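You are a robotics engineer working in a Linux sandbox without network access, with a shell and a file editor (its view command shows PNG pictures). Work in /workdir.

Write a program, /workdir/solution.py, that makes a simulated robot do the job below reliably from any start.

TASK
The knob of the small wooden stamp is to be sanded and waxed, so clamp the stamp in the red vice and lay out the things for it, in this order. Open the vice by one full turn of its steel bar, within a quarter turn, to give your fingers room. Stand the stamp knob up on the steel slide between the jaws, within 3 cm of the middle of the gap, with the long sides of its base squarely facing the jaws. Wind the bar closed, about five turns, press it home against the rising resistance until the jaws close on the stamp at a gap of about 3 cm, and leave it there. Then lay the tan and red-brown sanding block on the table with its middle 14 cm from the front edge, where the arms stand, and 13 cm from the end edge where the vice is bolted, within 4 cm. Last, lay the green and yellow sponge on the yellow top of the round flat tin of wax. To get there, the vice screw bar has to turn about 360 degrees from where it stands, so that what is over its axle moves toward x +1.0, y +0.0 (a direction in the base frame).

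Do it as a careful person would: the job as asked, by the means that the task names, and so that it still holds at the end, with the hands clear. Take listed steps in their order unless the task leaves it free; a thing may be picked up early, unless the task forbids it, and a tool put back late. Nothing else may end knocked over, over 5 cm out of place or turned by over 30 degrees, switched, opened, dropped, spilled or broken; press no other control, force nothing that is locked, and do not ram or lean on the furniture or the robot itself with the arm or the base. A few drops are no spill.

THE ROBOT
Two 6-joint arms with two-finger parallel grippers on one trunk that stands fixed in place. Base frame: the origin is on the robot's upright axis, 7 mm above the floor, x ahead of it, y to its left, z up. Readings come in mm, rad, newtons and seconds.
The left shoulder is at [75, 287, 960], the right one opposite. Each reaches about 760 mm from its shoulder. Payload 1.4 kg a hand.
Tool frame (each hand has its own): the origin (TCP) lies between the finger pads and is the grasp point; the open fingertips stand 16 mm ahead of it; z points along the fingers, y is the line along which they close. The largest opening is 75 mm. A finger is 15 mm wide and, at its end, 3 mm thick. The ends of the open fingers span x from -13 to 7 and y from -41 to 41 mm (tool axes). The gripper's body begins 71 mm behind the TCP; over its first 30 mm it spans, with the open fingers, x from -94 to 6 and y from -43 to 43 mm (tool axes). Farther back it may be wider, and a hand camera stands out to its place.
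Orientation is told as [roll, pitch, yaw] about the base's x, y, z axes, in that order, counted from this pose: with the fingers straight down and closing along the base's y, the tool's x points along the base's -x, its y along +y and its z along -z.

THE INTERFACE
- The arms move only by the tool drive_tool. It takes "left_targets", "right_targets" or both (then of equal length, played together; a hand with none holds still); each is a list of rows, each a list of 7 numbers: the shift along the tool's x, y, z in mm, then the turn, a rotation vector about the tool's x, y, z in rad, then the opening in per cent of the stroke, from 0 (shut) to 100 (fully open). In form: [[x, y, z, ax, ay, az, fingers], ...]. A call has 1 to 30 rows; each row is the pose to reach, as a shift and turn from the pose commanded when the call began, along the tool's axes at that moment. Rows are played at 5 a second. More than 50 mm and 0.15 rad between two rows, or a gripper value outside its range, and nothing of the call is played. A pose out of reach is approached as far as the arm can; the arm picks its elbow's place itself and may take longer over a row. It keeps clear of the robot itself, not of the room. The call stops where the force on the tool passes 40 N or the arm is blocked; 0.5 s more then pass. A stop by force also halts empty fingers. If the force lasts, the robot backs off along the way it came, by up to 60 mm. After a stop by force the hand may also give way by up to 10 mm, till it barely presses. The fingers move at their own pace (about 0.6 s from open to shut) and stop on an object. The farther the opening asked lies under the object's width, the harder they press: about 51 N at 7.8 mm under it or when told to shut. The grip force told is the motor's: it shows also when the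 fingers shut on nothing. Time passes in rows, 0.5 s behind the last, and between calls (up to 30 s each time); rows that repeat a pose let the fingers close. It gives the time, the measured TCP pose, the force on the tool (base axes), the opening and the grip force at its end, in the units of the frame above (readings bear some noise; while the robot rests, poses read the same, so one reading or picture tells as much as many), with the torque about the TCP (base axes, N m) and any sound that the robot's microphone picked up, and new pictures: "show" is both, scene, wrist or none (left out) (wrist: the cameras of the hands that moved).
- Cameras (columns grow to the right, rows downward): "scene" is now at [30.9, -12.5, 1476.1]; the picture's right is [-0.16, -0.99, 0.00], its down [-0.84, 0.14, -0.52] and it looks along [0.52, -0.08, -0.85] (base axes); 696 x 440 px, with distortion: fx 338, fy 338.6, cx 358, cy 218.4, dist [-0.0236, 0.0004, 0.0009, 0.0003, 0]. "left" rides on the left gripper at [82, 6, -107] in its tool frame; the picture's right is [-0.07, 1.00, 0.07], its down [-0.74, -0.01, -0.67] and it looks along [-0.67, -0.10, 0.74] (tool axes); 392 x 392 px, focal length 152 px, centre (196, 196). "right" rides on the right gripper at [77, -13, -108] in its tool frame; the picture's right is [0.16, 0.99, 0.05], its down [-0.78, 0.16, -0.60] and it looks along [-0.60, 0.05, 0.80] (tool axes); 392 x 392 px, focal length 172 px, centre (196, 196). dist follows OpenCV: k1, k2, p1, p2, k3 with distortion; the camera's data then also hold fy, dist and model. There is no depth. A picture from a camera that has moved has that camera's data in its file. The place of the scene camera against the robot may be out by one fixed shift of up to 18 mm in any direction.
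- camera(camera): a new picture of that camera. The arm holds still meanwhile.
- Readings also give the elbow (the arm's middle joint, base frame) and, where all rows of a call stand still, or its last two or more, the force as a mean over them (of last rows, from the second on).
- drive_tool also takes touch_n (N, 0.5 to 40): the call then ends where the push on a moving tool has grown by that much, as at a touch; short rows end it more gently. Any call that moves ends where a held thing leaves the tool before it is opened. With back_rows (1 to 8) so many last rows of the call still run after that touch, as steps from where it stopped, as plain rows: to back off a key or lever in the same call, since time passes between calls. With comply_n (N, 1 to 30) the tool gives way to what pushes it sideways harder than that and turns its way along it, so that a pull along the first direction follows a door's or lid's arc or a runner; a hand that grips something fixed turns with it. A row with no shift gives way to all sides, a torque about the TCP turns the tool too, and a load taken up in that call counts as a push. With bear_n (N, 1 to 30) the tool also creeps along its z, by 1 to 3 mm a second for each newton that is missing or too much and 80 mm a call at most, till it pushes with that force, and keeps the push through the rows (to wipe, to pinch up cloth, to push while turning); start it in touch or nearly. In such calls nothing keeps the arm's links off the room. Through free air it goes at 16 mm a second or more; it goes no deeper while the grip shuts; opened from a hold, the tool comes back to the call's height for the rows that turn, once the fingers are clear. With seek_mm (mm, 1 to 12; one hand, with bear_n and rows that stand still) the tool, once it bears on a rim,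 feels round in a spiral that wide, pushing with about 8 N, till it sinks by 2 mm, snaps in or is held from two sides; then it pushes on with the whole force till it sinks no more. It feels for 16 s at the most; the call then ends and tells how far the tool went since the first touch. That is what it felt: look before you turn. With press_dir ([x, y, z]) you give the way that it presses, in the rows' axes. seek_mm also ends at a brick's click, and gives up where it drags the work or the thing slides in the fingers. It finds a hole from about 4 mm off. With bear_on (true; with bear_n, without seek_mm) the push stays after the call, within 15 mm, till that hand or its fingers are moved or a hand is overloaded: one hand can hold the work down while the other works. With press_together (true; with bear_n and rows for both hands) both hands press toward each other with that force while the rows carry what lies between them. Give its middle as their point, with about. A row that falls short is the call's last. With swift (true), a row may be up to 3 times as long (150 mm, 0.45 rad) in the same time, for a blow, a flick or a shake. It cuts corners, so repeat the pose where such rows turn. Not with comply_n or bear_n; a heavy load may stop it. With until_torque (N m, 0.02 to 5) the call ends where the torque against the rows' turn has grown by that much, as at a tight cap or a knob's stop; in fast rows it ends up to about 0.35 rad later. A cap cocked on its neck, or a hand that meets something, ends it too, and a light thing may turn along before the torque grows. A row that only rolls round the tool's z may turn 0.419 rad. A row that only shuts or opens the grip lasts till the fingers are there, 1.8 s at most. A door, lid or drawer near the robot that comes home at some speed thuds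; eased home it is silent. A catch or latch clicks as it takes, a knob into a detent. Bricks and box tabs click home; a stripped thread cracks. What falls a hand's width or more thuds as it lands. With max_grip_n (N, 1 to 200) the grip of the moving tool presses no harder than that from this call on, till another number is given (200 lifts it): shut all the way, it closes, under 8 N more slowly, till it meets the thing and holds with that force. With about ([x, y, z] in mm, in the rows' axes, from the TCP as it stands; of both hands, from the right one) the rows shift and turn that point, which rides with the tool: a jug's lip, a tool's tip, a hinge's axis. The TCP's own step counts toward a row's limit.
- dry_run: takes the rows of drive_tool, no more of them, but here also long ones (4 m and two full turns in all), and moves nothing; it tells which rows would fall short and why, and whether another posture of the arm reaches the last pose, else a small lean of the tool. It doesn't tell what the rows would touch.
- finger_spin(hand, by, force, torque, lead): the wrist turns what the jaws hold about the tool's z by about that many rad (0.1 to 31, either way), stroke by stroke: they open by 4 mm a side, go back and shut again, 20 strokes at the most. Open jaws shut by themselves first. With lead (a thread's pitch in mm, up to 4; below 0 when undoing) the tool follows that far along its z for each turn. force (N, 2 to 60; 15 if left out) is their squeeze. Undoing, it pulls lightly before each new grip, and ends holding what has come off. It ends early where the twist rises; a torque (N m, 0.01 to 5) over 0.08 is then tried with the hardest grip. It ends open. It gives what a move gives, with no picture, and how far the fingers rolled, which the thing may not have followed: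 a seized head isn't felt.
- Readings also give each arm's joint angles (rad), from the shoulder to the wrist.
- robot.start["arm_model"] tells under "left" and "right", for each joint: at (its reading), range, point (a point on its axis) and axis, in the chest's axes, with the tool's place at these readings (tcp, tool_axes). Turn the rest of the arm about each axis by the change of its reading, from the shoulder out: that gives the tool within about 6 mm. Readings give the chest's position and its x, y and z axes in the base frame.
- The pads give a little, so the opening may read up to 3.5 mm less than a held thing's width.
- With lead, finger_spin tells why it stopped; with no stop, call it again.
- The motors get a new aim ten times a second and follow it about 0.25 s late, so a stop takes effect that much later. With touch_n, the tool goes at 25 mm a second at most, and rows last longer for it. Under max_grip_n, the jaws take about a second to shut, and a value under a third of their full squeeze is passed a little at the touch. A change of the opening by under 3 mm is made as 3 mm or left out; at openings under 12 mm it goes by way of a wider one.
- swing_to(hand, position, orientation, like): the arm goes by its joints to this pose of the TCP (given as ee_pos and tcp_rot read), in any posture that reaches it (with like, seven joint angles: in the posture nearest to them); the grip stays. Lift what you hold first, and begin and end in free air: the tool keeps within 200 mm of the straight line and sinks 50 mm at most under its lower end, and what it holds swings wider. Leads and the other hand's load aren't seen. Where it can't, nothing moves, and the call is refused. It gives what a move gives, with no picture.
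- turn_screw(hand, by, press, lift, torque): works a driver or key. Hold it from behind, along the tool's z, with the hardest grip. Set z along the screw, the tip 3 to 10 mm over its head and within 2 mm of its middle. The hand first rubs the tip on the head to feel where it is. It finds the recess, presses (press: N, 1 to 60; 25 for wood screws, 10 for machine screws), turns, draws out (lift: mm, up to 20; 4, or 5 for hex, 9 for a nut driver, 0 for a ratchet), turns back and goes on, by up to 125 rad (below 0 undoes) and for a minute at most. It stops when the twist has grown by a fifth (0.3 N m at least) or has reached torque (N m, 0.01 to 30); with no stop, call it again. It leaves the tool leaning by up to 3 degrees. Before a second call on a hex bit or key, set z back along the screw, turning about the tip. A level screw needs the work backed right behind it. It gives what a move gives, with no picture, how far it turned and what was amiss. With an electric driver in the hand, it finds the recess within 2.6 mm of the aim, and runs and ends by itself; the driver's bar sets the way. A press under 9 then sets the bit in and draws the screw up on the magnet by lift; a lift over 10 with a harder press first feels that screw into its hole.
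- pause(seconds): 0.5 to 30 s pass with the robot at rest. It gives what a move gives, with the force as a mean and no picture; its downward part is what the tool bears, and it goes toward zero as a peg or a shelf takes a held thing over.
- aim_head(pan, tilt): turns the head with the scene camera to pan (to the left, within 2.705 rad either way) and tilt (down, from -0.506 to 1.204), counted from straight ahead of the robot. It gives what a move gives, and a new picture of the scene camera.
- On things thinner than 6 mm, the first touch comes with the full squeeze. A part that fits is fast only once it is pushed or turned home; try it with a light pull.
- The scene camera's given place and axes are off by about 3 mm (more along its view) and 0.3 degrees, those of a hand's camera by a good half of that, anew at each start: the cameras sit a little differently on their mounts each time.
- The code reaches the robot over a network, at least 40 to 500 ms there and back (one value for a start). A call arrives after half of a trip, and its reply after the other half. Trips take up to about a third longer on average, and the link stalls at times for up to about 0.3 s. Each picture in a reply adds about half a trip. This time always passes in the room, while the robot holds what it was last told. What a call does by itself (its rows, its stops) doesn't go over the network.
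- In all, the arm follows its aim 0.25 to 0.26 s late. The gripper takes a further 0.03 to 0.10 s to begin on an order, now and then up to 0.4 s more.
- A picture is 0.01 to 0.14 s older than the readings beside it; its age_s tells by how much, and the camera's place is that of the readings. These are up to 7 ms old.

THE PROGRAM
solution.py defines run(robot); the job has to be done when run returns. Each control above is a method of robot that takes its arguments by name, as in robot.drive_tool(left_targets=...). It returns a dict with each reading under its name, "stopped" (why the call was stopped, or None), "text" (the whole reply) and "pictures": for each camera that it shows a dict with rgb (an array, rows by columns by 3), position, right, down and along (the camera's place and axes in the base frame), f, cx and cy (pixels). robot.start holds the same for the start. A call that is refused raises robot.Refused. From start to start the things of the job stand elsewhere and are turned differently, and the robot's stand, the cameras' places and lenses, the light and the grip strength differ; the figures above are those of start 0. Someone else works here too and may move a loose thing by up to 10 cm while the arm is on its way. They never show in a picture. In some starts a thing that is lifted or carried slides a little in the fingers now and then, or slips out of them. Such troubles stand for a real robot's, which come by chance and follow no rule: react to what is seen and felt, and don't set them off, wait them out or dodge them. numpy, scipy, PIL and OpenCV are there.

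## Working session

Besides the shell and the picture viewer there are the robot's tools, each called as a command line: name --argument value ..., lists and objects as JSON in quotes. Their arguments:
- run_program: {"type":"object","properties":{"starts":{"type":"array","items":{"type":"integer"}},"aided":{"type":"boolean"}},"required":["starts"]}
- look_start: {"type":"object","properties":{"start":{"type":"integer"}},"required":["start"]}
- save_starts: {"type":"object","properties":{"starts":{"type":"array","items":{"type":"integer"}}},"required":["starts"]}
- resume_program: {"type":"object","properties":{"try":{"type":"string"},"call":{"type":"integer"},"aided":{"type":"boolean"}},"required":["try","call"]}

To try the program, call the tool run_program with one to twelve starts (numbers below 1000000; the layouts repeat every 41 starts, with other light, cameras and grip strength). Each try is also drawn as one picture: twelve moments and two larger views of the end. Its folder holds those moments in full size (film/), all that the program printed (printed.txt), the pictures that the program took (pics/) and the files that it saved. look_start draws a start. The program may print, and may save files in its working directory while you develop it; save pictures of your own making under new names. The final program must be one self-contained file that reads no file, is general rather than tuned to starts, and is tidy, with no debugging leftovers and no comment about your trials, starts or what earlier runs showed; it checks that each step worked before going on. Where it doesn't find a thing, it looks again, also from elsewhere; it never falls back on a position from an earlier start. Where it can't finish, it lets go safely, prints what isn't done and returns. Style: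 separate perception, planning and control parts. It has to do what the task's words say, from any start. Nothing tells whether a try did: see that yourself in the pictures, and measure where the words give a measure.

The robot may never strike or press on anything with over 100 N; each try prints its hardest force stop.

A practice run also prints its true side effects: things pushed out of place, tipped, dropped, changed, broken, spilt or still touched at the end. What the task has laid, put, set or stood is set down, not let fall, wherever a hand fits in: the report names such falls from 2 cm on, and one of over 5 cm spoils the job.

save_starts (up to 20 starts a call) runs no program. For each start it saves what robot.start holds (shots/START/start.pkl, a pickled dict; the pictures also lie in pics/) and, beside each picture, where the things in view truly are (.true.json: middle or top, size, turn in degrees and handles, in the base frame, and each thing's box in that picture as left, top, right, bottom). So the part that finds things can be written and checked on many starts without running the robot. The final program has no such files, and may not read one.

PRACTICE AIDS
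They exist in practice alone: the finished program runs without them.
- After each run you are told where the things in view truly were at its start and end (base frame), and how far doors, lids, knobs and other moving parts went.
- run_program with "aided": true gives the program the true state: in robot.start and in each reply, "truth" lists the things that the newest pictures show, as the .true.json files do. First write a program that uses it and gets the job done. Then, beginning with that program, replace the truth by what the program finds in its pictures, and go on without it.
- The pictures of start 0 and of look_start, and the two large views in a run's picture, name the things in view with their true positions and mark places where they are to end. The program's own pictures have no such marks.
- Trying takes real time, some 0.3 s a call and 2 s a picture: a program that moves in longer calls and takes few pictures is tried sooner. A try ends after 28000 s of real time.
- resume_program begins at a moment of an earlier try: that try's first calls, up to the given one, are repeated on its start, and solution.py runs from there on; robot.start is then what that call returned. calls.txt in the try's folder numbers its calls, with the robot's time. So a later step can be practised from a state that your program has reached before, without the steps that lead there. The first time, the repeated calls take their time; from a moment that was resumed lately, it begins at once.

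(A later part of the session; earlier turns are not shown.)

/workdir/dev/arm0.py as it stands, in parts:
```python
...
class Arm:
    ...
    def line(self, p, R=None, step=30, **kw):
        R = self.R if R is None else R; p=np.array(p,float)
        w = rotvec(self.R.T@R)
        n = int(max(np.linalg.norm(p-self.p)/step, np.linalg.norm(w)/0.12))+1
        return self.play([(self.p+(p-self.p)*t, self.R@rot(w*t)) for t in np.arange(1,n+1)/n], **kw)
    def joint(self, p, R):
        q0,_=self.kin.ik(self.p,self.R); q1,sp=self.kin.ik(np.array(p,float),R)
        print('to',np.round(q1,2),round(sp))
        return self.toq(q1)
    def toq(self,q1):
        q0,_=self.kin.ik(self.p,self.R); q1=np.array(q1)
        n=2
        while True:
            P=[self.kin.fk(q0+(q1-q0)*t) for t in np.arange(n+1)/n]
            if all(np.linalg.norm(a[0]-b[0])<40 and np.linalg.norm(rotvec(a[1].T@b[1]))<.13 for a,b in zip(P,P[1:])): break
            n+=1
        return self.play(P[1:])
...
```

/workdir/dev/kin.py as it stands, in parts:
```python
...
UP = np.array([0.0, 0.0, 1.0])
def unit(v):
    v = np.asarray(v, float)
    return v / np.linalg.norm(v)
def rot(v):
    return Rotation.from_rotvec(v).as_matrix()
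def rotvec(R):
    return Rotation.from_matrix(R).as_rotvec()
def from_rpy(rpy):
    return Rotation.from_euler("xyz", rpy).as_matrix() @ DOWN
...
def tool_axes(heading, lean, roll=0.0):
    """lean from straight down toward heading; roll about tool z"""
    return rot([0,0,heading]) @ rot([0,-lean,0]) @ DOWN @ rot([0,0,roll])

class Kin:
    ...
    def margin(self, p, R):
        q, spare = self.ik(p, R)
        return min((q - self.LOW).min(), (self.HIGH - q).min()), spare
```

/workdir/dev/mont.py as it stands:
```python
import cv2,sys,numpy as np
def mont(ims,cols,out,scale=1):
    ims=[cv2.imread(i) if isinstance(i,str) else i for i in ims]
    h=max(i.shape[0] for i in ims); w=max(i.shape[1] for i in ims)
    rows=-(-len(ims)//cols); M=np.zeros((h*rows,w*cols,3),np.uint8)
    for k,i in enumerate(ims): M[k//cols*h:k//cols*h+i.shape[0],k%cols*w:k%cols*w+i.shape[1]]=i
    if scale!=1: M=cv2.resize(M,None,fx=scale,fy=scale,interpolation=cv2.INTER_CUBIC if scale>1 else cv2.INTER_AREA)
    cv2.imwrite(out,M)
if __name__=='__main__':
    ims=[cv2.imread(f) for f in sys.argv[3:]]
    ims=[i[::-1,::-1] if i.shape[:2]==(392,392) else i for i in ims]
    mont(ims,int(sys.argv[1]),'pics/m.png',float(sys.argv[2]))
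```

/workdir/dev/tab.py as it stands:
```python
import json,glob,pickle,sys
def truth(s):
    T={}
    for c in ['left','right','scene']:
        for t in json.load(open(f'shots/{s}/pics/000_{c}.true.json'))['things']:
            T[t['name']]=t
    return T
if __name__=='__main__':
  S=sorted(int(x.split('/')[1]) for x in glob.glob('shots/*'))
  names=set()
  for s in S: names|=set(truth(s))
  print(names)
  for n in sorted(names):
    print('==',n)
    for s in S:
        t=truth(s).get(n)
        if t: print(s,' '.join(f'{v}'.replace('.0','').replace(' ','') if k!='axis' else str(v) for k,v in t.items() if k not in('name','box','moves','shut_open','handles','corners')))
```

View /workdir/pics/m.png

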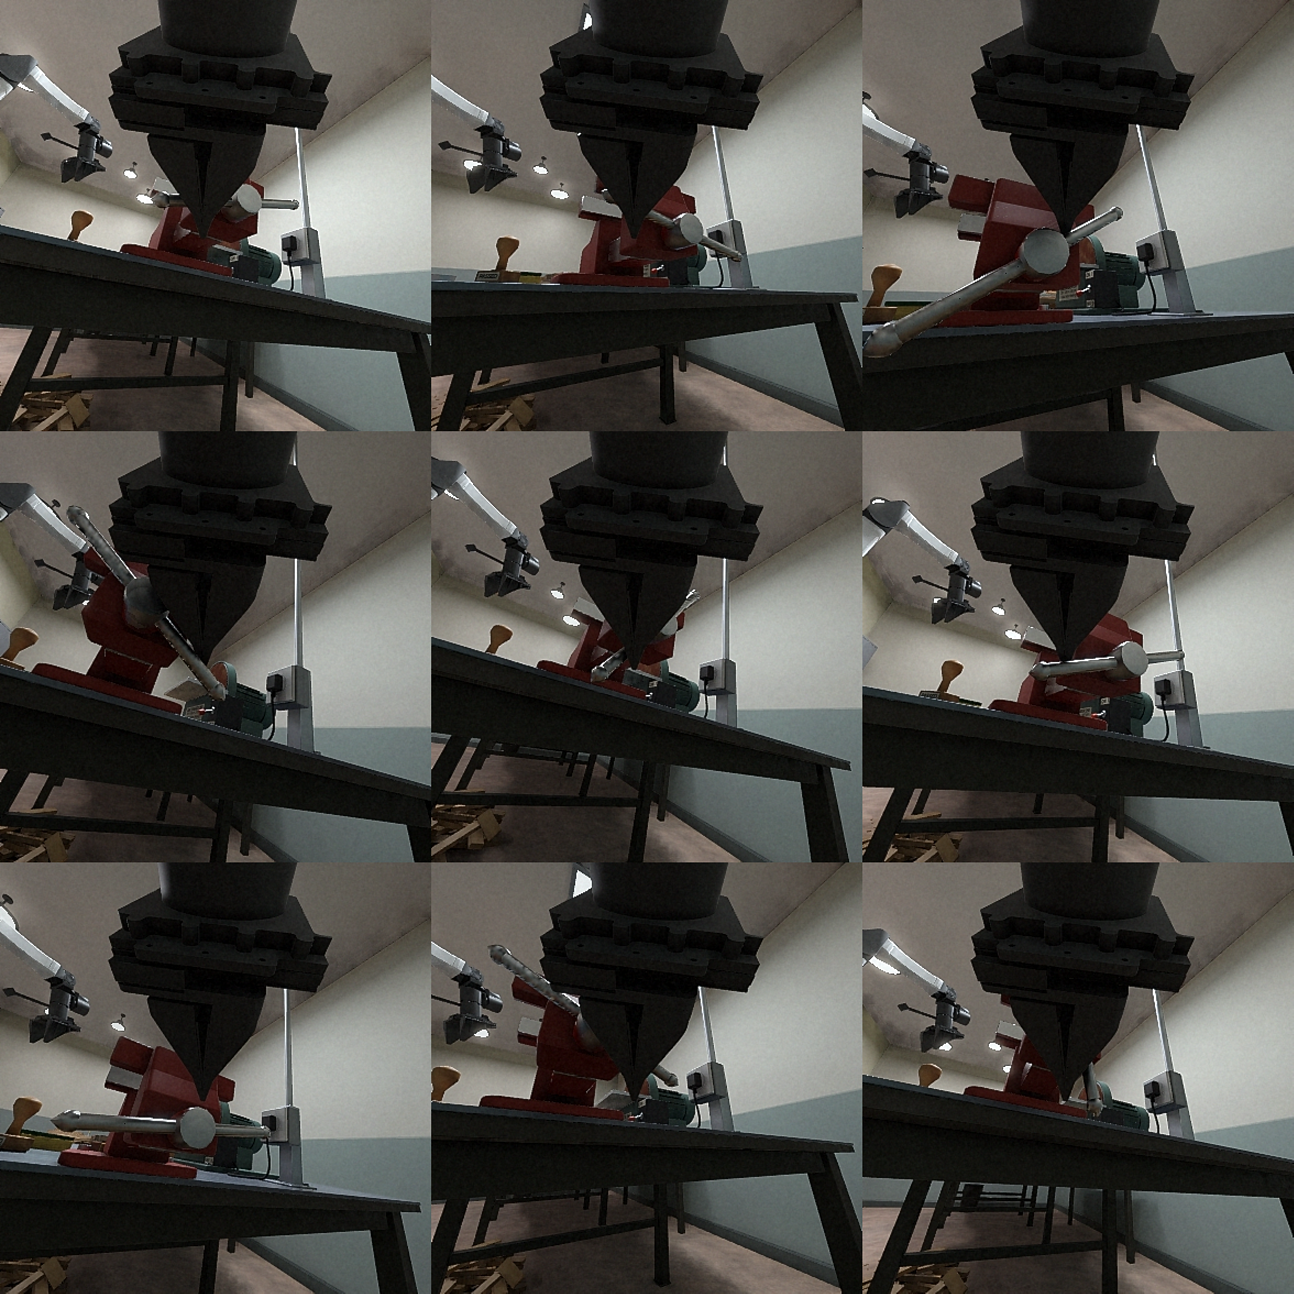

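```bash
cd /workdir; cat > dev/cam.py <<'E'
import numpy as np, cv2
class Camera:
    def __init__(self, pic):
        self.rgb = np.asarray(pic["rgb"])
        self.p = np.array(pic["position"], float)
        u, _, vt = np.linalg.svd(np.array([pic["right"], pic["down"], pic["along"]], float).T)
        self.R = u @ vt
        self.f = np.array([pic["f"], pic.get("fy", pic["f"])], float)
        self.c = np.array([pic["cx"], pic["cy"]], float) - 0.5
        self.dist = np.array(pic.get("dist", np.zeros(5)), float)
    def distort(self, xy):
        k1, k2, p1, p2, k3 = self.dist
        x, y = xy[..., 0], xy[..., 1]
        r2 = np.minimum(x * x + y * y, 4.0)
        k = 1 + r2 * (k1 + r2 * (k2 + r2 * k3))
        return np.stack([x*k + 2*p1*x*y + p2*(r2 + 2*x*x), y*k + p1*(r2 + 2*y*y) + 2*p2*x*y], -1)
    def project(self, P):
        q = (np.asarray(P, float) - self.p) @ self.R
        xy = q[..., :2] / np.maximum(q[..., 2:], 5.0)
        return (self.distort(xy) if self.dist.any() else xy) * self.f + self.c
    def rays(self, px):
        t = (np.asarray(px, float) - self.c) / self.f
        xy = t.copy()
        for _ in range(5 if self.dist.any() else 0):
            xy += t - self.distort(xy)
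        d = np.concatenate([xy, np.ones_like(xy[..., :1])], -1) @ self.R.T
        return d / np.linalg.norm(d, axis=-1, keepdims=True)
    def on_level(self, px, z):
        d = self.rays(px)
        return self.p + d * ((z - self.p[2]) / d[..., 2:])
E
cat > dev/t2.py <<'E'
from cam import *; from tab import *; from kin import *
d=pickle.load(open('shots/1/start.pkl','rb')); c=Camera(d['pictures']['scene']); T=truth(1)
P=np.array(T['vice screw bar']['centre']); v=unit(T['vice screw bar']['axis']); u=np.cross(v,UP)
for px,z in [((476,66),-7),((520,160),-7),((381,283),825),((378,5),825),((0,270),825)]:
    w=c.on_level(px,z); print(px,np.round(w),np.round([(w-P)@u/1.051,(w-P)@v/1.051]))
for px in [(300,357),(600,357)]:
    for z in (893,): print(c.on_level(px,z))
d=pickle.load(open('shots/4/start.pkl','rb')); c=Camera(d['pictures']['scene'])
for px in [(1173-696,208),(1278-696,305),(880-696,440)]: print(c.on_level(px,893))
for s in range(12):
    d=pickle.load(open(f'shots/{s}/start.pkl','rb')); o=[]
    for side in ('left','right'):
        c=Camera(d['pictures'][side]); R=from_rpy(d[side+'_tcp_rot']); o+= [np.round((c.p-d[side+'_ee_pos'])@R),np.round(c.R[:,2]@R,2),c.f[0],c.dist.any()]
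    print(s,*o,d['pictures']['scene']['f'])
E
PYTHONPATH=dev python3 dev/t2.py
```

```text
Traceback (most recent call last):
  File "/workdir/dev/t2.py", line 1, in <module>
    from cam import *; from tab import *; from kin import *
    ^^^^^^^^^^^^^^^^^
  File "/workdir/dev/cam.py", line 1, in <module>
    import numpy as np, cv2
ModuleNotFoundError: No module named 'cv2'
```

```bash
cd /workdir; python3 dev/t2.py; python3 -c "import matplotlib" 
```

```text
(476, 66) [ 2657. -1010.    -7.] [1872. -732.]
(520, 160) [ 1550. -1057.    -7.] [ 820. -798.]
(381, 283) [329. -60. 825.] [-361.  127.]
(378, 5) [1718.  -98.  825.] [962. 117.]
(0, 270) [337. 807. 825.] [-369.  952.]
[161.24345412  88.17525788 893.        ]
[ 166.9804012  -422.79461489  893.        ]
[ 142.99744475 -417.65690464  893.        ]
[ -83.50909475 -412.45599065  893.        ]
[152.15815914 153.5542211  893.        ]
0 [  81.    6. -108.] [-0.67 -0.1   0.74] 152.5 False [  78.  -13. -107.] [-0.6   0.06  0.8 ] 171.6 False 338.0
1 [  87.    5. -112.] [-0.57 -0.12  0.82] 179.4 False [  78.   -8. -106.] [-0.54  0.06  0.84] 160.8 False 329.4
2 [  84.   11. -111.] [-0.55 -0.07  0.84] 163.5 False [  86.   -4. -109.] [-0.59  0.1   0.8 ] 154.5 False 358.7
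3 [  80.    8. -108.] [-0.66 -0.02  0.75] 155.7 False [  86.   -3. -108.] [-0.63  0.04  0.78] 161.6 False 333.1
4 [  78.   12. -108.] [-0.64 -0.07  0.77] 156.1 False [  82.   -8. -106.] [-0.67  0.01  0.74] 165.2 False 378.9
5 [  83.   11. -108.] [-0.68 -0.05  0.73] 173.2 False [  78.   -7. -109.] [-0.61  0.08  0.79] 172.5 False 380.4
6 [  87.   11. -112.] [-0.57 -0.09  0.82] 159.7 False [  84.  -10. -106.] [-0.54  0.05  0.84] 163.2 False 294.0
7 [  79.    5. -111.] [-0.55 -0.07  0.83] 171.2 False [  80.   -3. -108.] [-0.6   0.06  0.8 ] 184.7 False 276.8
8 [  78.   13. -107.] [-0.66 -0.06  0.75] 161.1 False [  78.   -1. -107.] [-0.56  0.08  0.83] 159.3 False 319.1
9 [  84.   10. -113.] [-0.56 -0.12  0.82] 163.5 False [  83.   -6. -110.] [-0.66  0.11  0.74] 175.1 False 321.2
10 [  81.    9. -108.] [-0.65 -0.03  0.76] 180.6 False [  86.   -9. -111.] [-0.57  0.07  0.82] 175.0 False 359.9
11 [  85.    3. -113.] [-0.55 -0.06  0.83] 180.9 False [  86.   -6. -111.] [-0.55  0.05  0.84] 163.6 False 348.1Traceback (most recent call last):
  File "<string>", line 1, in <module>
    import matplotlib
ModuleNotFoundError: No module named 'matplotlib'
```

```bash
cd /workdir; cat > dev/e3.py <<'E'
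def TT(r):
    t=r['truth']; t=t if isinstance(t,list) else t['things']
    return {x['name']:x for x in t}
def run(robot):
    L,A=Arm(robot,'left'),Arm(robot,'right')
    log=[]
    T=TT(robot.start); b=T['vice screw bar']
    H=np.array(b['centre']); v=unit(b['axis']); u=np.cross(v,UP); yaw=np.arctan2(u[1],u[0])
    C=H+v*100
    pan=np.arctan2(*(C+v*120-u*100)[1::-1])
    park={'left':[1.2,0.1,1.4,1.3,0,0],'right':[min(pan,0)-1.2,0.2,1.3,1.3,0,0]}
    for a in (L,A):
        a.line(a.p+[0,0,max(0,1020-a.p[2])]); a.toq(park[a.side])
    for dp,t in [(0,.95),(-.35,.8),(.3,1.1)]:
        r=robot.aim_head(pan=float(pan+dp),tilt=t); r['cmd']=None; log.append(r)
    rng=np.random.default_rng(1)
    for a,N in ((A,16),(L,8)):
        c=Camera(robot.start['pictures'][a.side]); R0=from_rpy(robot.start[a.side+'_tcp_rot'])
        cp=(c.p-robot.start[a.side+'_ee_pos'])@R0; cR=R0.T@c.R
        poses=[]
        while len(poses)<N:
            R=tool_axes(yaw+rng.uniform(-1.2,1.4),rng.uniform(0,1.5),rng.uniform(-1.2,1.2))
            p=C+u*rng.uniform(-200,40)+v*rng.uniform(-230,200)+UP*rng.uniform(0,170)
            k=p+R@cp
            if a.kin.margin(p,R)[0]<.1 or a.kin.margin(p,R)[1]<15: continue
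            ok=True
            for w in (p,k,p+R@[0,40,16],p+R@[0,-40,16]):
                if w[2]<H[2]+95 and (w-H)@v>-40: ok=False
            q=(C-k)@R@cR
            if not ok or q[2]<0 or abs(q[0]/q[2])>.5 or not -.7<q[1]/q[2]<-.15 or np.linalg.norm(q)>300: continue
            poses.append((p,R))
        a.grip=0
        poses.sort(key=lambda x:x[0]@v*(1 if a is A else -1))
        for p,R in poses:
            hi=p+[0,0,60]-unit([*(p-a.kin.base)[:2],0])*30
            a.joint(hi,R); a.line(p,show='wrist'); a.r['cmd']=(a.side,a.p,a.R); log.append(a.r); a.line(hi)
        a.toq(park[a.side])
    # each hand seen by the other
    A.grip=0; L.grip=100
    A.joint([400,-90,1050],tool_axes(0,1.57))
    L.joint([400,90,1120],tool_axes(-1.57,.6)); r=robot.camera(camera='left'); r['cmd']=None; log.append(r)
    A.joint([400,-130,1090],tool_axes(0,1.57,1.57)); r=robot.camera(camera='left'); r['cmd']=None; log.append(r)
    pickle.dump(log,open('log.pkl','wb'))
E
sed -i "s/^        print('to'.*$//" dev/arm0.py; cat dev/kin.py dev/cam.py dev/arm0.py dev/e3.py > solution.py
```

```text
(no output)
```

run_program --starts '[2,39,36]' --aided true

```text
start 2: the program ran to its end; ended at 165 s after 87 calls; force stops 0; side effects: none; picture: runs/007_start2/film.png
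truly, at the start (base frame, mm): vice screw bar middle [636.0, -279.0, 771.0], turned to 3400.0 degrees (shut 0.0, open 200.0); grade stamp middle [514.0, -14.0, 764.0], turned -163.0 degrees; vice jaw middle [639.0, -209.0, 794.0], slid to 53.6 (shut 0.0, open 76.0); sanding block middle [733.0, 88.0, 741.0], turned 160.0 degrees; right front corner of the table top [426.0, 61.0, 728.0], turned -92.0 degrees; scouring sponge middle [544.0, 149.0, 743.0]; tin of table wax middle [398.0, 140.0, 738.0], turned -11.0 degrees
truly, at the end (base frame, mm): vice screw bar middle [636.0, -279.0, 771.0], turned to 3400.0 degrees (shut 0.0, open 200.0); grade stamp middle [514.0, -14.0, 764.0], turned -163.0 degrees; vice jaw middle [639.0, -209.0, 794.0], slid to 53.6 (shut 0.0, open 76.0); sanding block middle [733.0, 88.0, 741.0], turned 160.0 degrees; right front corner of the table top [426.0, 61.0, 728.0], turned -92.0 degrees; scouring sponge middle [544.0, 149.0, 743.0]; tin of table wax middle [398.0, 140.0, 738.0], turned -11.0 degrees; moisture meter power key middle [619.0, 304.0, 751.0], slid to -0.0 (shut 0.0, open 1.0)
truly, parts that move: vice screw bar turns from 0 (shut) to 200 (open) degrees: 3400 at the start, 3400 to 3400 on the way, 3400 at the end; vice jaw slides from 0 (shut) to 76 (open) mm: 53.6 at the start, 53.6 to 53.6 on the way, 53.6 at the end; sander switch turns from -22 (shut) to 22 (open) degrees: -22 at the start, -22 to -22 on the way, -22 at the end; moisture meter power key slides from 0 (shut) to 1 (open) mm: -0 at the start, -0 to -0 on the way, -0 at the end

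start 39: the program ran to its end; ended at 167 s after 88 calls; force stops 0; side effects: none; picture: runs/007_start39/film.png
truly, at the start (base frame, mm): vice screw bar middle [443.0, -374.0, 848.0], turned to 3400.0 degrees (shut 0.0, open 200.0); grade stamp middle [446.0, -187.0, 840.0], turned -114.0 degrees; vice jaw middle [491.0, -314.0, 873.0], slid to 57.9 (shut 0.0, open 82.0); sanding block middle [689.0, -19.0, 816.0], turned -81.0 degrees; right front corner of the table top [481.0, 57.0, 801.0], turned -129.0 degrees; scouring sponge middle [581.0, 175.0, 818.0]; tin of table wax middle [546.0, 69.0, 812.0], turned 143.0 degrees
truly, at the end (base frame, mm): vice screw bar middle [443.0, -374.0, 848.0], turned to 3400.0 degrees (shut 0.0, open 200.0); grade stamp middle [446.0, -187.0, 840.0], turned -114.0 degrees; vice jaw middle [491.0, -314.0, 873.0], slid to 57.9 (shut 0.0, open 82.0); sanding block middle [689.0, -19.0, 816.0], turned -81.0 degrees; right front corner of the table top [481.0, 57.0, 801.0], turned -129.0 degrees; scouring sponge middle [581.0, 175.0, 818.0]; tin of table wax middle [546.0, 69.0, 812.0], turned 143.0 degrees
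truly, parts that move: vice screw bar turns from 0 (shut) to 200 (open) degrees: 3400 at the start, 3400 to 3400 on the way, 3400 at the end; vice jaw slides from 0 (shut) to 82 (open) mm: 57.9 at the start, 57.9 to 57.9 on the way, 57.9 at the end; sander switch turns from -22 (shut) to 22 (open) degrees: -22 at the start, -22 to -22 on the way, -22 at the end

start 36: the program ran to its end; ended at 166 s after 86 calls; force stops 0; side effects: none; picture: runs/007_start36/film.png
truly, at the start (base frame, mm): vice screw bar middle [748.0, -105.0, 850.0], turned to 3400.0 degrees (shut 0.0, open 200.0); grade stamp middle [565.0, 66.0, 842.0], turned -162.0 degrees; vice jaw middle [740.0, -30.0, 875.0], slid to 57.8 (shut 0.0, open 82.0); sanding block middle [789.0, 344.0, 819.0], turned -102.0 degrees; right front corner of the table top [468.0, 223.0, 803.0], turned -83.0 degrees; scouring sponge middle [564.0, 379.0, 820.0]; tin of table wax middle [391.0, 350.0, 814.0], turned -8.0 degrees; moisture meter power key middle [620.0, 530.0, 829.0], slid to -0.0 (shut 0.0, open 2.0); moisture meter middle [647.0, 511.0, 817.0], turned -35.0 degrees
truly, at the end (base frame, mm): vice screw bar middle [748.0, -105.0, 850.0], turned to 3400.0 degrees (shut 0.0, open 200.0); grade stamp middle [565.0, 66.0, 842.0], turned -162.0 degrees; vice jaw middle [740.0, -30.0, 875.0], slid to 57.8 (shut 0.0, open 82.0); sanding block middle [789.0, 344.0, 819.0], turned -102.0 degrees; right front corner of the table top [468.0, 223.0, 803.0], turned -83.0 degrees; scouring sponge middle [564.0, 379.0, 820.0]; tin of table wax middle [391.0, 350.0, 814.0], turned -8.0 degrees; moisture meter power key middle [620.0, 530.0, 829.0], slid to -0.0 (shut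 0.0, open 2.0); moisture meter middle [647.0, 511.0, 817.0], turned -35.0 degrees
truly, parts that move: vice screw bar turns from 0 (shut) to 200 (open) degrees: 3400 at the start, 3400 to 3400 on the way, 3400 at the end; vice jaw slides from 0 (shut) to 82 (open) mm: 57.8 at the start, 57.8 to 57.8 on the way, 57.8 at the end; moisture meter power key slides from 0 (shut) to 2 (open) mm: -0 at the start, -0 to -0 on the way, -0 at the end; sander switch turns from -22 (shut) to 22 (open) degrees: -22 at the start, -22 to -22 on the way, -22 at the end
```

```bash
cd /workdir; ls runs; d=$(ls -d runs/*start2 | tail -1);  python3 dev/mont.py 4 0.9 $(ls $d/pics/*_right.png | tail -12) $(ls $d/pics/*_left.png | tail -4)
```

```text
002_start1
005_start0
006_start0
007_start2
007_start36
007_start39
```

View /workdir/pics/m.png

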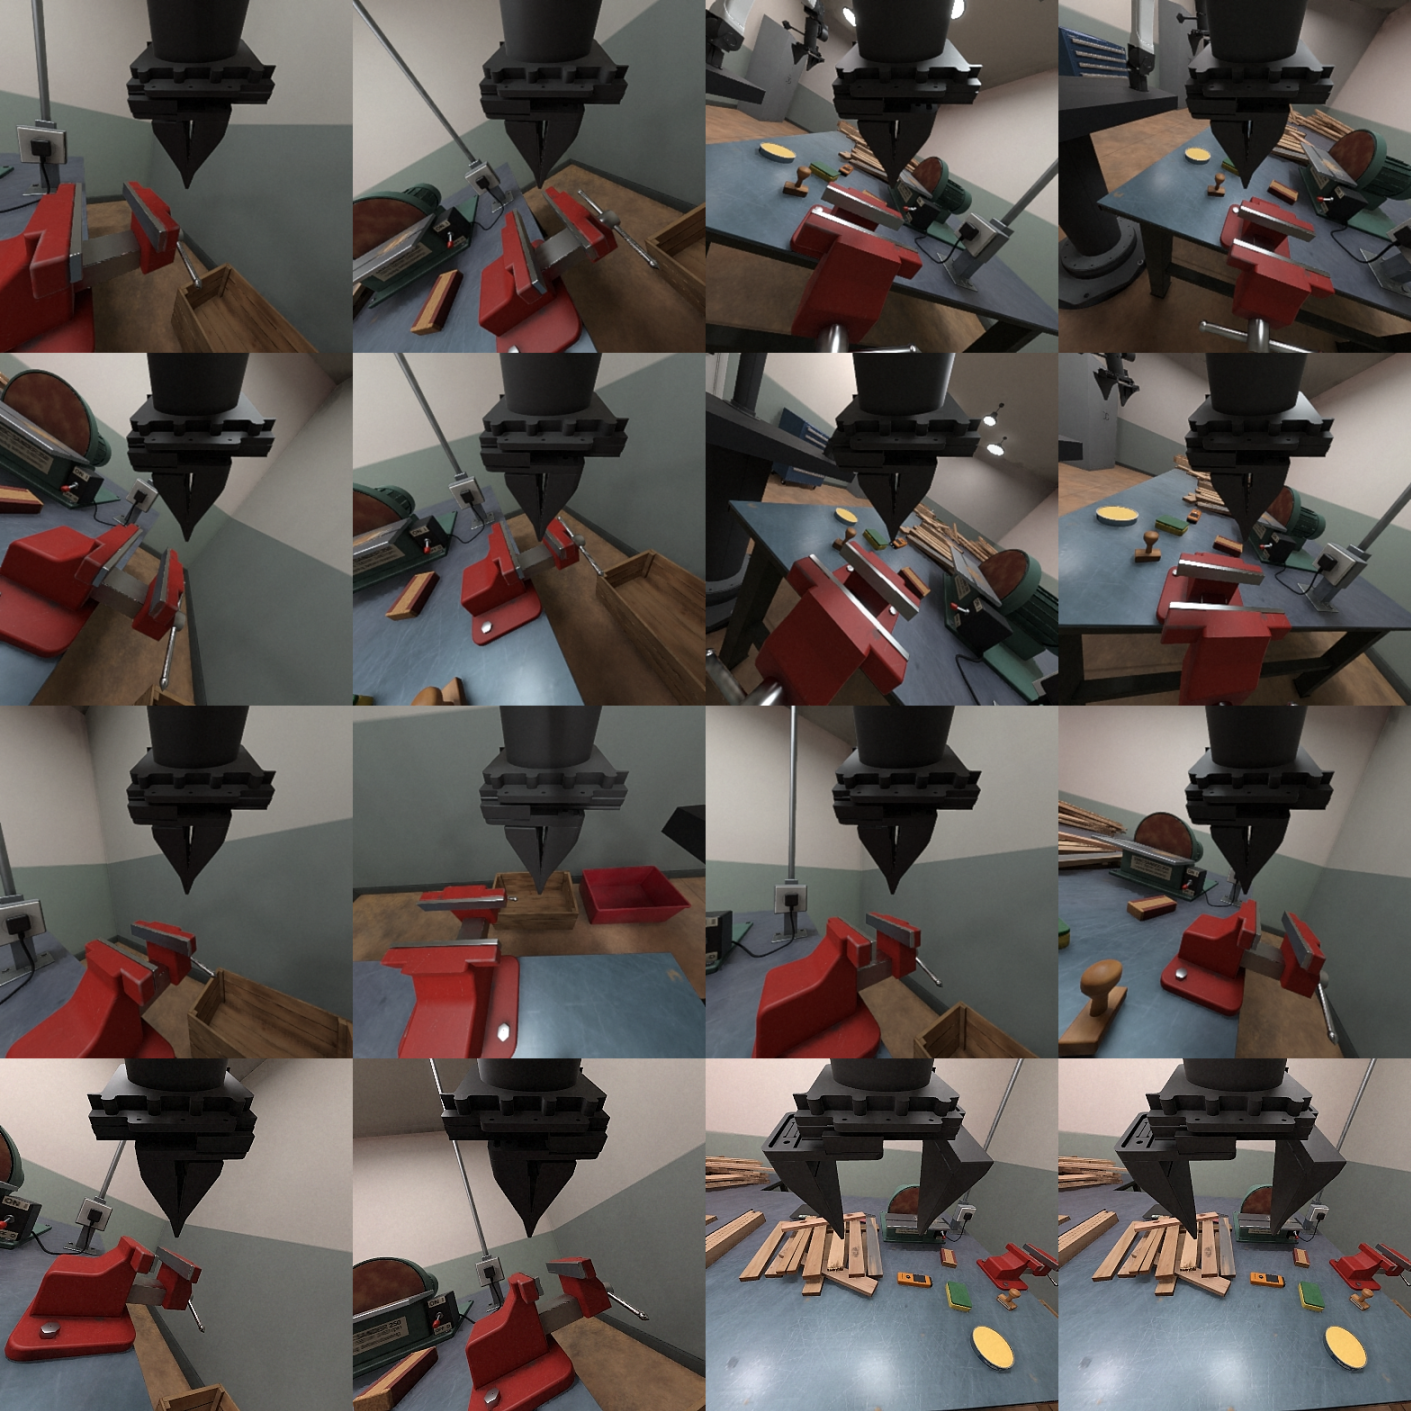

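```bash
cd /workdir; grep -v "^left\|^right\|^chest\|^head\|^clock" runs/007_start2/printed.txt | cut -c1-300 | head; cat > dev/solid.py <<'E'
import numpy as np, cv2
from scipy.spatial import ConvexHull
from scipy.optimize import least_squares
from kin import *
from cam import *

def box(u, v, w):
    return np.array([[a, b, c] for a in u for b in v for c in w], float)
def prism(half, profile):
    return np.array([[a, b, c] for a in (-half, half) for b, c in profile], float)
def ring(r, n=12):
    a = np.arange(n) * 2 * np.pi / n
    return np.stack([np.cos(a), np.sin(a)], 1) * r
def rod(a, b, r, n=12):
    a, b = np.array(a, float), np.array(b, float)
    across = np.linalg.svd((b - a)[None])[2][1:]
    return np.vstack([a + ring(r, n) @ across, b + ring(r, n) @ across])

def first_hit(origin, rays, parts):
    """index of the convex part that each ray meets first, or -1"""
    best, which = np.full(len(rays), np.inf), np.full(len(rays), -1)
    for i, P in enumerate(parts):
        eq = np.unique(np.round(ConvexHull(P).equations, 7), axis=0)
        slope, height = rays @ eq[:, :3].T, eq[:, :3] @ origin + eq[:, 3]
        t = -height / np.where(np.abs(slope) < 1e-12, 1e-12, slope)
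        near = np.where(slope < 0, t, 0).max(1)
        far = np.where(slope >= 0, t, np.inf).min(1)
        hit = (near < far) & (near < best)
        best[hit], which[hit] = near[hit], i
    return which, best

def outline(cam, parts, coloured, spacing=3.0, hiders=()):
    """points on the outline of the coloured region as (vertex a, vertex b, t) and outward normals"""
    A, B, T, N = [], [], [], []
    start = 0
    for P in parts:
        px = cam.project(P)
        hull = cv2.convexHull(px.astype(np.float32), returnPoints=False).ravel()
        for a, b in zip(hull, np.roll(hull, -1)):
            d = px[b] - px[a]; l = np.hypot(*d)
            if l < 0.7: continue
            n = int(np.clip(round(l / spacing), 1, 60))
            A += [a + start] * n; B += [b + start] * n; T += list((np.arange(n) + .5) / n); N += [[d[1] / l, -d[0] / l]] * n
        start += len(P)
    A, B, T, N = np.array(A), np.array(B), np.array(T)[:, None], np.array(N)
    V = np.vstack(parts); X = V[A] * (1 - T) + V[B] * T
    px = cam.project(X)
    h, w = cam.rgb.shape[:2]
    keep = (px > 5).all(1) & (px < [w - 6, h - 6]).all(1) & ((X - cam.p) @ cam.R[:, 2] > 10)
    A, B, T, N, px = A[keep], B[keep], T[keep], N[keep], px[keep]
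    kind = np.array(list(coloured) + [2] * len(hiders) + [0], int)
    probes = px[None] + np.array([-1.5, -.05, .05, 1.5])[:, None, None] * N
    k = kind[first_hit(cam.p, cam.rays(probes.reshape(-1, 2)), list(parts) + list(hiders))[0]].reshape(4, -1)
    keep = (k[0] == k[1]) & (k[2] == k[3]) & (k[1] + k[2] == 1)
    N = N * np.where(k[1] == 1, 1, -1)[:, None]
    return A[keep], B[keep], T[keep], N[keep], px[keep]

def sample(img, px):
    px = px.astype(np.float32)
    return cv2.remap(img, px[..., 0], px[..., 1], cv2.INTER_LINEAR, borderMode=cv2.BORDER_REPLICATE)

def find_edges(cam, score, px, N, reach):
    """along each normal, the place where the score falls; refined on the colours"""
    s = np.arange(-reach - 2, reach + 2.01, 0.5)
    v = sample(score, px[:, None] + s[None, :, None] * N[:, None])
    c = np.cumsum(np.pad(v, ((0, 0), (1, 0))), 1)
    i = np.arange(4, len(s) - 4)
    fall = ((c[:, i] - c[:, i - 4]) - (c[:, i + 5] - c[:, i + 1])) / 4
    j = np.argmax(fall * (1 - 0.4 * (s[i] / reach) ** 2), 1)
    ok = fall[np.arange(len(j)), j] > 0.3
    at = s[i][j]
    t = np.arange(-2.5, 2.51, 0.25)
    for _ in range(2):
        col = sample(cam.rgb.astype(np.float32), px[:, None] + (at[:, None] + t*0.8)[..., None] * N[:, None])
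        d = col[:, :3].mean(1) - col[:, -3:].mean(1)
        share = np.clip(np.einsum("ijk,ik->ij", col - col[:, -3:].mean(1)[:, None], d) / ((d * d).sum(1)[:, None] + 1e-6), 0, 1)
        at = at + np.clip((share.mean(1) - 0.5) * 4.2, -.8, .8)
    return px + at[:, None] * N, ok

def redness(rgb):
    r, g, b = np.moveaxis(cv2.GaussianBlur(rgb.astype(np.float32), (0, 0), 0.7), -1, 0)
    x = (r - g - np.abs(g - b) * 1.0) / (r + 12)
    return np.clip((x - 0.2) / 0.25, 0, 1).astype(np.float32)
E
cat > dev/vm.py <<'E'
from solid import *
from tab import truth
import pickle,json,os
D0=dict(bu=55,bv0=10,bv1=125,bw=12,br=15,fu=28,fv0=12,fv1=112,fv2=108,aw=68,nv=60,nw=72,tv=35,tw=100,ju=50,jv=20,jw0=80,jw1=100,pv=5,pw0=80,pw1=101,
 mu=28,mv0=12,mv1=42,mw0=25,mk=70,mtv=32,mtw=100,su=16,sw0=32,sw1=63,hr=12,hl=28,bl=75,rr=4.5,mv2=42)
if os.path.exists('dev/vice.json'): D0.update(json.load(open('dev/vice.json')))
def vice(D,g=56.67,phi=0):
    d=type('d',(),D)
    arc=np.radians([0,30,60,90])
    base=np.array([[su*(d.bu-d.br+d.br*np.cos(a)),vc+sv*d.br*np.sin(a),w] for su in(-1,1) for sv,vc in((-1,d.bv0+d.br),(1,d.bv1-d.br)) for a in arc for w in (0,d.bw)])
    e=np.array([-np.cos(phi),0,np.sin(phi)])*d.bl; h=np.array([0,-g-58,46])
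    parts=[base,prism(d.fu,[(d.fv0,d.bw),(d.fv1,d.bw),(d.fv2,d.aw),(d.nv,d.nw),(d.fv0,d.nw)]),prism(d.fu,[(d.fv0,d.nw),(d.nv,d.nw),(d.tv,d.tw),(d.fv0,d.tw)]),
      box((-d.ju,d.ju),(d.pv,d.jv),(d.jw0,d.jw1)),box((-d.ju,d.ju),(-g-d.pv,-g-d.jv),(d.jw0,d.jw1)),
      prism(d.mu,[(-g-d.mv0,d.mw0),(-g-d.mv1,d.mw0),(-g-d.mv2,d.mk),(-g-d.mtv,d.mtw),(-g-d.mv0,d.mtw)]),
      box((-d.ju,d.ju),(0,d.pv),(d.pw0,d.pw1)),box((-d.ju,d.ju),(-g,-g-d.pv),(d.pw0,d.pw1)),
      box((-d.su,d.su),(d.fv0,-g-d.mv0),(d.sw0,d.sw1)),rod((0,-g-d.mv1,46),(0,-g-42-d.hl,46),d.hr),rod(h-e,h+e,d.rr,8)]
    return parts,[1]*6+[0]*5
def true_frame(s):
    T=truth(s%41); sc=T['vice jaw']['now']/56.667; yaw=np.arctan2(*(np.array(T['right front corner of the table']['top'])-T['vice screw bar']['pivot'])[1::-1])-np.arctan2(335,-234.7)
    R=rot([0,0,yaw]); o=np.array(T['vice screw bar']['pivot'])-sc*R@[0,-98.67,46]
    return o,R,sc
def local_cam(pic,fr):
    c=Camera(pic); o,R,sc=fr; c.p=(c.p-o)@R/sc; c.R=R.T@c.R; c.score=redness(c.rgb); return c
def moved(c,x,pivot=np.array([0,0,60.])):
    import copy; k=copy.copy(c); Q=rot(x[3:6]/100); k.R=Q@c.R; k.p=pivot+Q@(c.p-pivot)+x[:3]; return k
def coarse(c,parts,col):
    m=np.zeros(c.score.shape,np.float32)
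    for P,k in zip(parts,col):
        if k: cv2.fillConvexPoly(m,cv2.convexHull(np.clip(c.project(P),-3000,3000).astype(np.int32)),1)
    S=np.pad(c.score-.4,30); r=cv2.matchTemplate(S,m,cv2.TM_CCORR); y,x=np.unravel_index(r.argmax(),r.shape)
    p0=np.argwhere(m>0).mean(0)[::-1]; a,b=c.rays(p0),c.rays(p0+[x-30,y-30]); c.R=rot(np.cross(b,a))@c.R
def track(c,parts,col,reaches=(8,6,4,3,2)):
    V=np.vstack(parts)
    for reach in reaches:
        A,B,T,N,px=outline(c,parts,col); e,ok=find_edges(c,c.score,px,N,reach); X=(V[A]*(1-T)+V[B]*T)[ok]
        f=lambda x:np.r_[((moved(c,x).project(X)-e[ok])*N[ok]).sum(1),x*.05]
        r=least_squares(f,np.zeros(6),loss='cauchy',f_scale=reach/4); c=moved(c,r.x)
    c.q=(ok.mean(),np.median(np.abs(r.fun[:-6])))
    return c
def draw(c,parts,col,size=650):
    px=c.project(np.vstack(parts)); h,w=c.rgb.shape[:2]
    lo=np.clip(px.min(0)-10,0,[w,h]).astype(int); hi=np.clip(px.max(0)+10,0,[w,h]).astype(int); z=size/(hi-lo).max()
    im=cv2.resize((255*(c.rgb[lo[1]:hi[1],lo[0]:hi[0],::-1]/255.)**.7).astype(np.uint8),None,fx=z,fy=z,interpolation=cv2.INTER_CUBIC)
    for cc,k in (([1-x for x in col],(255,255,0)),(col,(0,255,0))):
        for p in outline(c,parts,cc,spacing=10/z)[4]: cv2.circle(im,tuple(np.round((p-lo+.5)*z-.5).astype(int)),1,k,-1)
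    return im[::-1,::-1] if h==w else im
def load(run,s):
    fr=true_frame(s); C=[]
    for r in pickle.load(open(f'runs/{run}_start{s}/log.pkl','rb'))[:-2]:
        for n,p in r['pictures'].items():
            c=local_cam(p,fr); c.name=n; c.r=r; c.s=s; c.p0=c.p.copy(); c.R0=c.R.copy(); C.append(c)
    return C
E
cat > dev/t3.py <<'E'
from vm import *; from mont import mont
C=load('007',2)+load('007',39)+load('007',36)
parts,col=vice(D0)
for i,c in enumerate(C):
    coarse(c,parts,col); C[i]=track(c,parts,col)
print(np.round([c.q for c in C],2).T)
pickle.dump(C,open('dev/C.pkl','wb'))
mont([draw(C[i],parts,col) for i in (7,11,25,33)],2,'pics/m.png')
E
time python3 dev/t3.py
```

```text
[[0.71 0.78 0.79 0.42 0.63 0.46 0.42 0.37 0.37 0.74 0.49 0.54 0.56 0.63
  0.49 0.64 0.55 0.69 0.42 0.33 0.42 0.33 0.33 0.3  0.43 0.4  0.39 0.72
  0.74 0.73 0.38 0.55 0.4  0.31 0.37 0.33 0.45 0.47 0.24 0.45 0.55 0.39
  0.63 0.57 0.5  0.46 0.53 0.44 0.37 0.54 0.42 0.46 0.6  0.46 0.74 0.74
  0.73 0.37 0.58 0.56 0.54 0.63 0.36 0.45 0.43 0.47 0.52 0.55 0.52 0.67
  0.57 0.44 0.4  0.32 0.21 0.37 0.32 0.46 0.34 0.46 0.42]
 [0.47 0.31 0.4  0.26 0.68 0.43 0.36 0.4  0.26 0.45 0.32 0.42 0.58 0.33
  0.57 0.37 0.41 1.01 0.71 0.36 0.75 0.34 0.28 0.84 0.78 0.56 0.67 0.63
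  0.58 0.74 0.48 0.54 0.75 0.21 0.19 0.51 0.34 0.27 0.12 0.84 0.36 0.48
  0.47 0.65 0.78 0.37 0.81 0.74 0.42 0.71 0.8  0.54 0.71 0.71 0.48 0.38
  0.66 0.51 0.85 1.04 1.04 0.42 0.19 0.42 1.06 0.5  0.37 0.46 1.05 0.91
  0.86 0.83 0.34 0.51 0.93 0.64 0.38 0.94 0.25 0.61 0.9 ]]
real	0m10.208s
user	0m9.771s
sys	0m0.500s
```

View /workdir/pics/m.png

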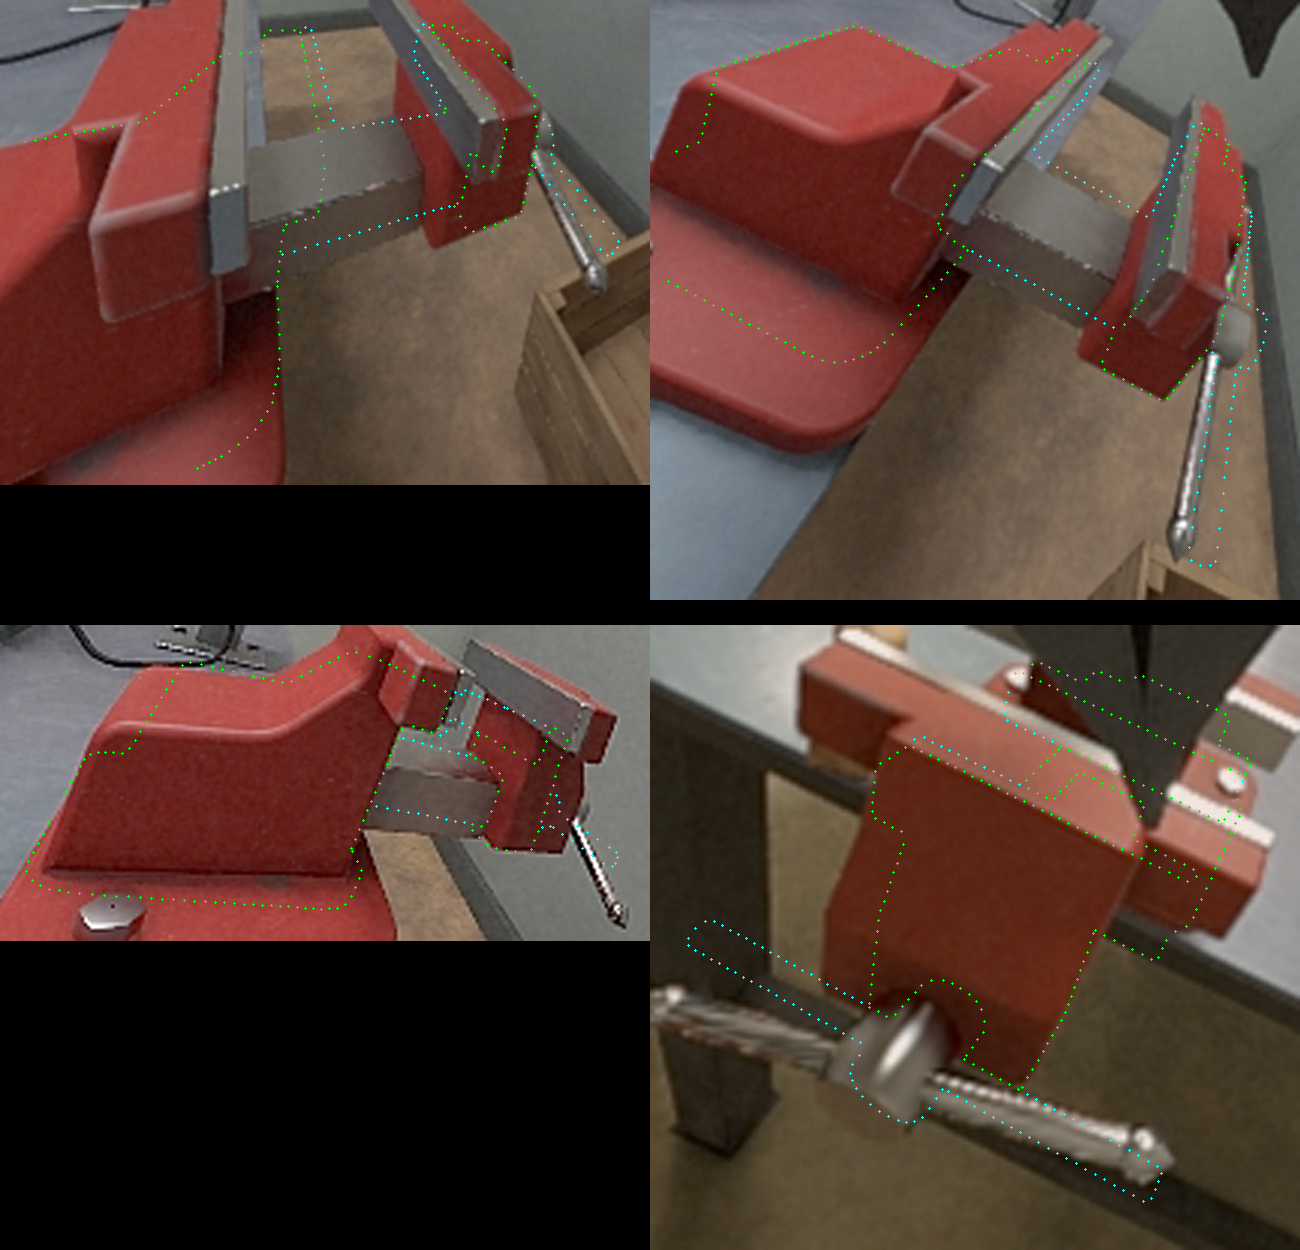

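```bash
cd /workdir; cat > dev/t3.py <<'E'
from vm import *; from mont import mont
import sys
from scipy.optimize import minimize
D=dict(D0); D.update(fv0=5,mv0=5,tw=112,jw0=90,jw1=112,pw0=92,pw1=112,mtw=112,mk=62,mtv=28,tv=28,aw=76,nw=76,nv=55,fu=30,mu=30,bu=60,bv0=8,bv1=125,bl=80)
C=load('007',2)+load('007',39)+load('007',36)
parts,col=vice(D)
def region(c,parts,col):
    # derivative-free region overlap for a first pose
    S=cv2.resize(c.score,None,fx=.5,fy=.5,interpolation=cv2.INTER_AREA)-.45
    order=np.argsort([-np.linalg.norm(P.mean(0)-c.p) for P in parts[:9]])
    def f(x):
        k=moved(c,np.r_[x[:3],0,0,0]); k.R=rot(x[3:]/200)@k.R
        m=np.zeros(S.shape,np.uint8)
        for i in order: cv2.fillConvexPoly(m,cv2.convexHull((np.clip(k.project(parts[i])/2,-900,900)*16).astype(np.int32)),255*col[i],cv2.LINE_AA,4)
        return -(m*S).sum()/255+ (x**2).sum()*.05
    x=minimize(f,np.zeros(6),method='Nelder-Mead',options=dict(initial_simplex=np.vstack([np.zeros(6),np.eye(6)*8]),maxfev=500)).x
    k=moved(c,np.r_[x[:3],0,0,0]); k.R=rot(x[3:]/200)@k.R; return k
for i,c in enumerate(C):
    if c.name=='scene': coarse(c,parts,col)
    else: C[i]=region(c,parts,col)
keys=[k for k in D if k not in('hl','bl','rr','mv1')]
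for reach in (8,8,6,6,5,4,4,3,3,2,2):
    parts,col=vice(D); V=np.vstack(parts)
    dV=np.array([np.vstack(vice({**D,k:D[k]+.01})[0])-V for k in keys])/.01
    n=len(keys); Hs=np.eye(n)*.3; gs=np.zeros(n); back=[]; Q=[]
    for c in C:
        A,B,T,N,px=outline(c,parts,col); e,ok=find_edges(c,c.score,px,N,reach if c.name!='scene' else min(reach,4)); A,B,T,N,e=A[ok],B[ok],T[ok],N[ok],e[ok]
        res=lambda k,V:((k.project(V[A]*(1-T)+V[B]*T)-e)*N).sum(1)
        r=res(c,V); w=1/(1+(r/(reach/3))**2); Q.append((ok.mean(),np.median(abs(r))))
        Js=np.array([(res(c,V+d*.01)-r)/.01 for d in dV]).T
        def pri(k): return np.r_[(k.p-c.p0)/6,rotvec(k.R@c.R0.T)/(.05 if c.name!='scene' else .004)]
        Jc=np.array([(res(moved(c,x*.01),V)-r)/.01 for x in np.eye(6)]).T; Jp=np.array([(pri(moved(c,x*.01))-pri(c))/.01 for x in np.eye(6)]).T
        Hc=Jc.T*w@Jc+Jp.T@Jp; Hx=Jc.T*w@Js; gc=Jc.T@(w*r)+Jp.T@pri(c); Hi=np.linalg.inv(Hc)
        Hs+=Js.T*w@Js-Hx.T@Hi@Hx; gs+=Js.T@(w*r)-Hx.T@Hi@gc; back.append((Hi,Hx,gc))
    ds=-np.linalg.solve(Hs,gs)
    for k,d in zip(keys,ds): D[k]+=d
    C=[moved(c,-Hi@(gc+Hx@ds)) for c,(Hi,Hx,gc) in zip(C,back)]
    print(reach,np.mean(Q,0))
print({k:round(float(v),1) for k,v in D.items()}); print(np.round(np.array(Q)[:,0],2))
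json.dump(D,open('dev/vice1.json','w'))
pickle.dump(C,open('dev/C.pkl','wb'))
parts,col=vice(D)
mont([draw(C[i],parts,col) for i in (7,11,25,33)],2,'pics/m.png')
E
time python3 dev/t3.py
```

```text
8 [0.85321451 2.70167422]
8 [0.90443875 1.33468983]
6 [0.9120178  0.89727191]
6 [0.9191664 0.60224  ]
5 [0.91470009 0.44213545]
4 [0.91063684 0.36407282]
4 [0.90985675 0.33833623]
3 [0.90171281 0.32055447]
3 [0.90109044 0.31340861]
2 [0.8892377  0.29786246]
2 [0.88816899 0.2888588 ]
{'bu': 83.6, 'bv0': -7.5, 'bv1': 119.8, 'bw': 12.0, 'br': 18.3, 'fu': 37.5, 'fv0': 10.6, 'fv1': 115.0, 'fv2': 113.9, 'aw': 65.5, 'nv': 52.0, 'nw': 75.2, 'tv': 36.0, 'tw': 123.1, 'ju': 70.0, 'jv': 24.9, 'jw0': 96.2, 'jw1': 122.4, 'pv': 8.3, 'pw0': 100.1, 'pw1': 122.1, 'mu': 35.8, 'mv0': 7.8, 'mv1': 42.0, 'mw0': 30.0, 'mk': 55.3, 'mtv': 31.9, 'mtw': 123.3, 'su': 21.5, 'sw0': 27.6, 'sw1': 58.4, 'hr': 14.1, 'hl': 28.0, 'bl': 80.0, 'rr': 4.5, 'mv2': 57.2}
[0.99 0.98 1.   0.93 0.92 0.94 0.97 0.95 0.96 0.89 0.89 0.96 0.91 0.26
 0.91 0.9  0.95 0.95 0.98 0.96 0.97 0.96 0.87 0.98 0.98 0.96 0.97 0.96
 0.95 0.93 0.9  0.88 0.87 0.45 0.89 0.94 0.9  0.71 0.82 0.78 0.88 0.86
 0.92 0.9  0.92 0.88 0.85 0.87 0.89 0.85 0.75 0.87 0.94 0.77 0.99 1.
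 0.99 0.72 0.75 0.91 0.85 0.87 0.86 0.79 0.87 0.82 0.82 0.94 0.86 0.96
 0.93 0.8  0.87 0.85 0.99 0.87 0.92 0.9  0.92 0.96 0.88]
real	0m27.733s
user	0m27.074s
sys	0m0.358s
```

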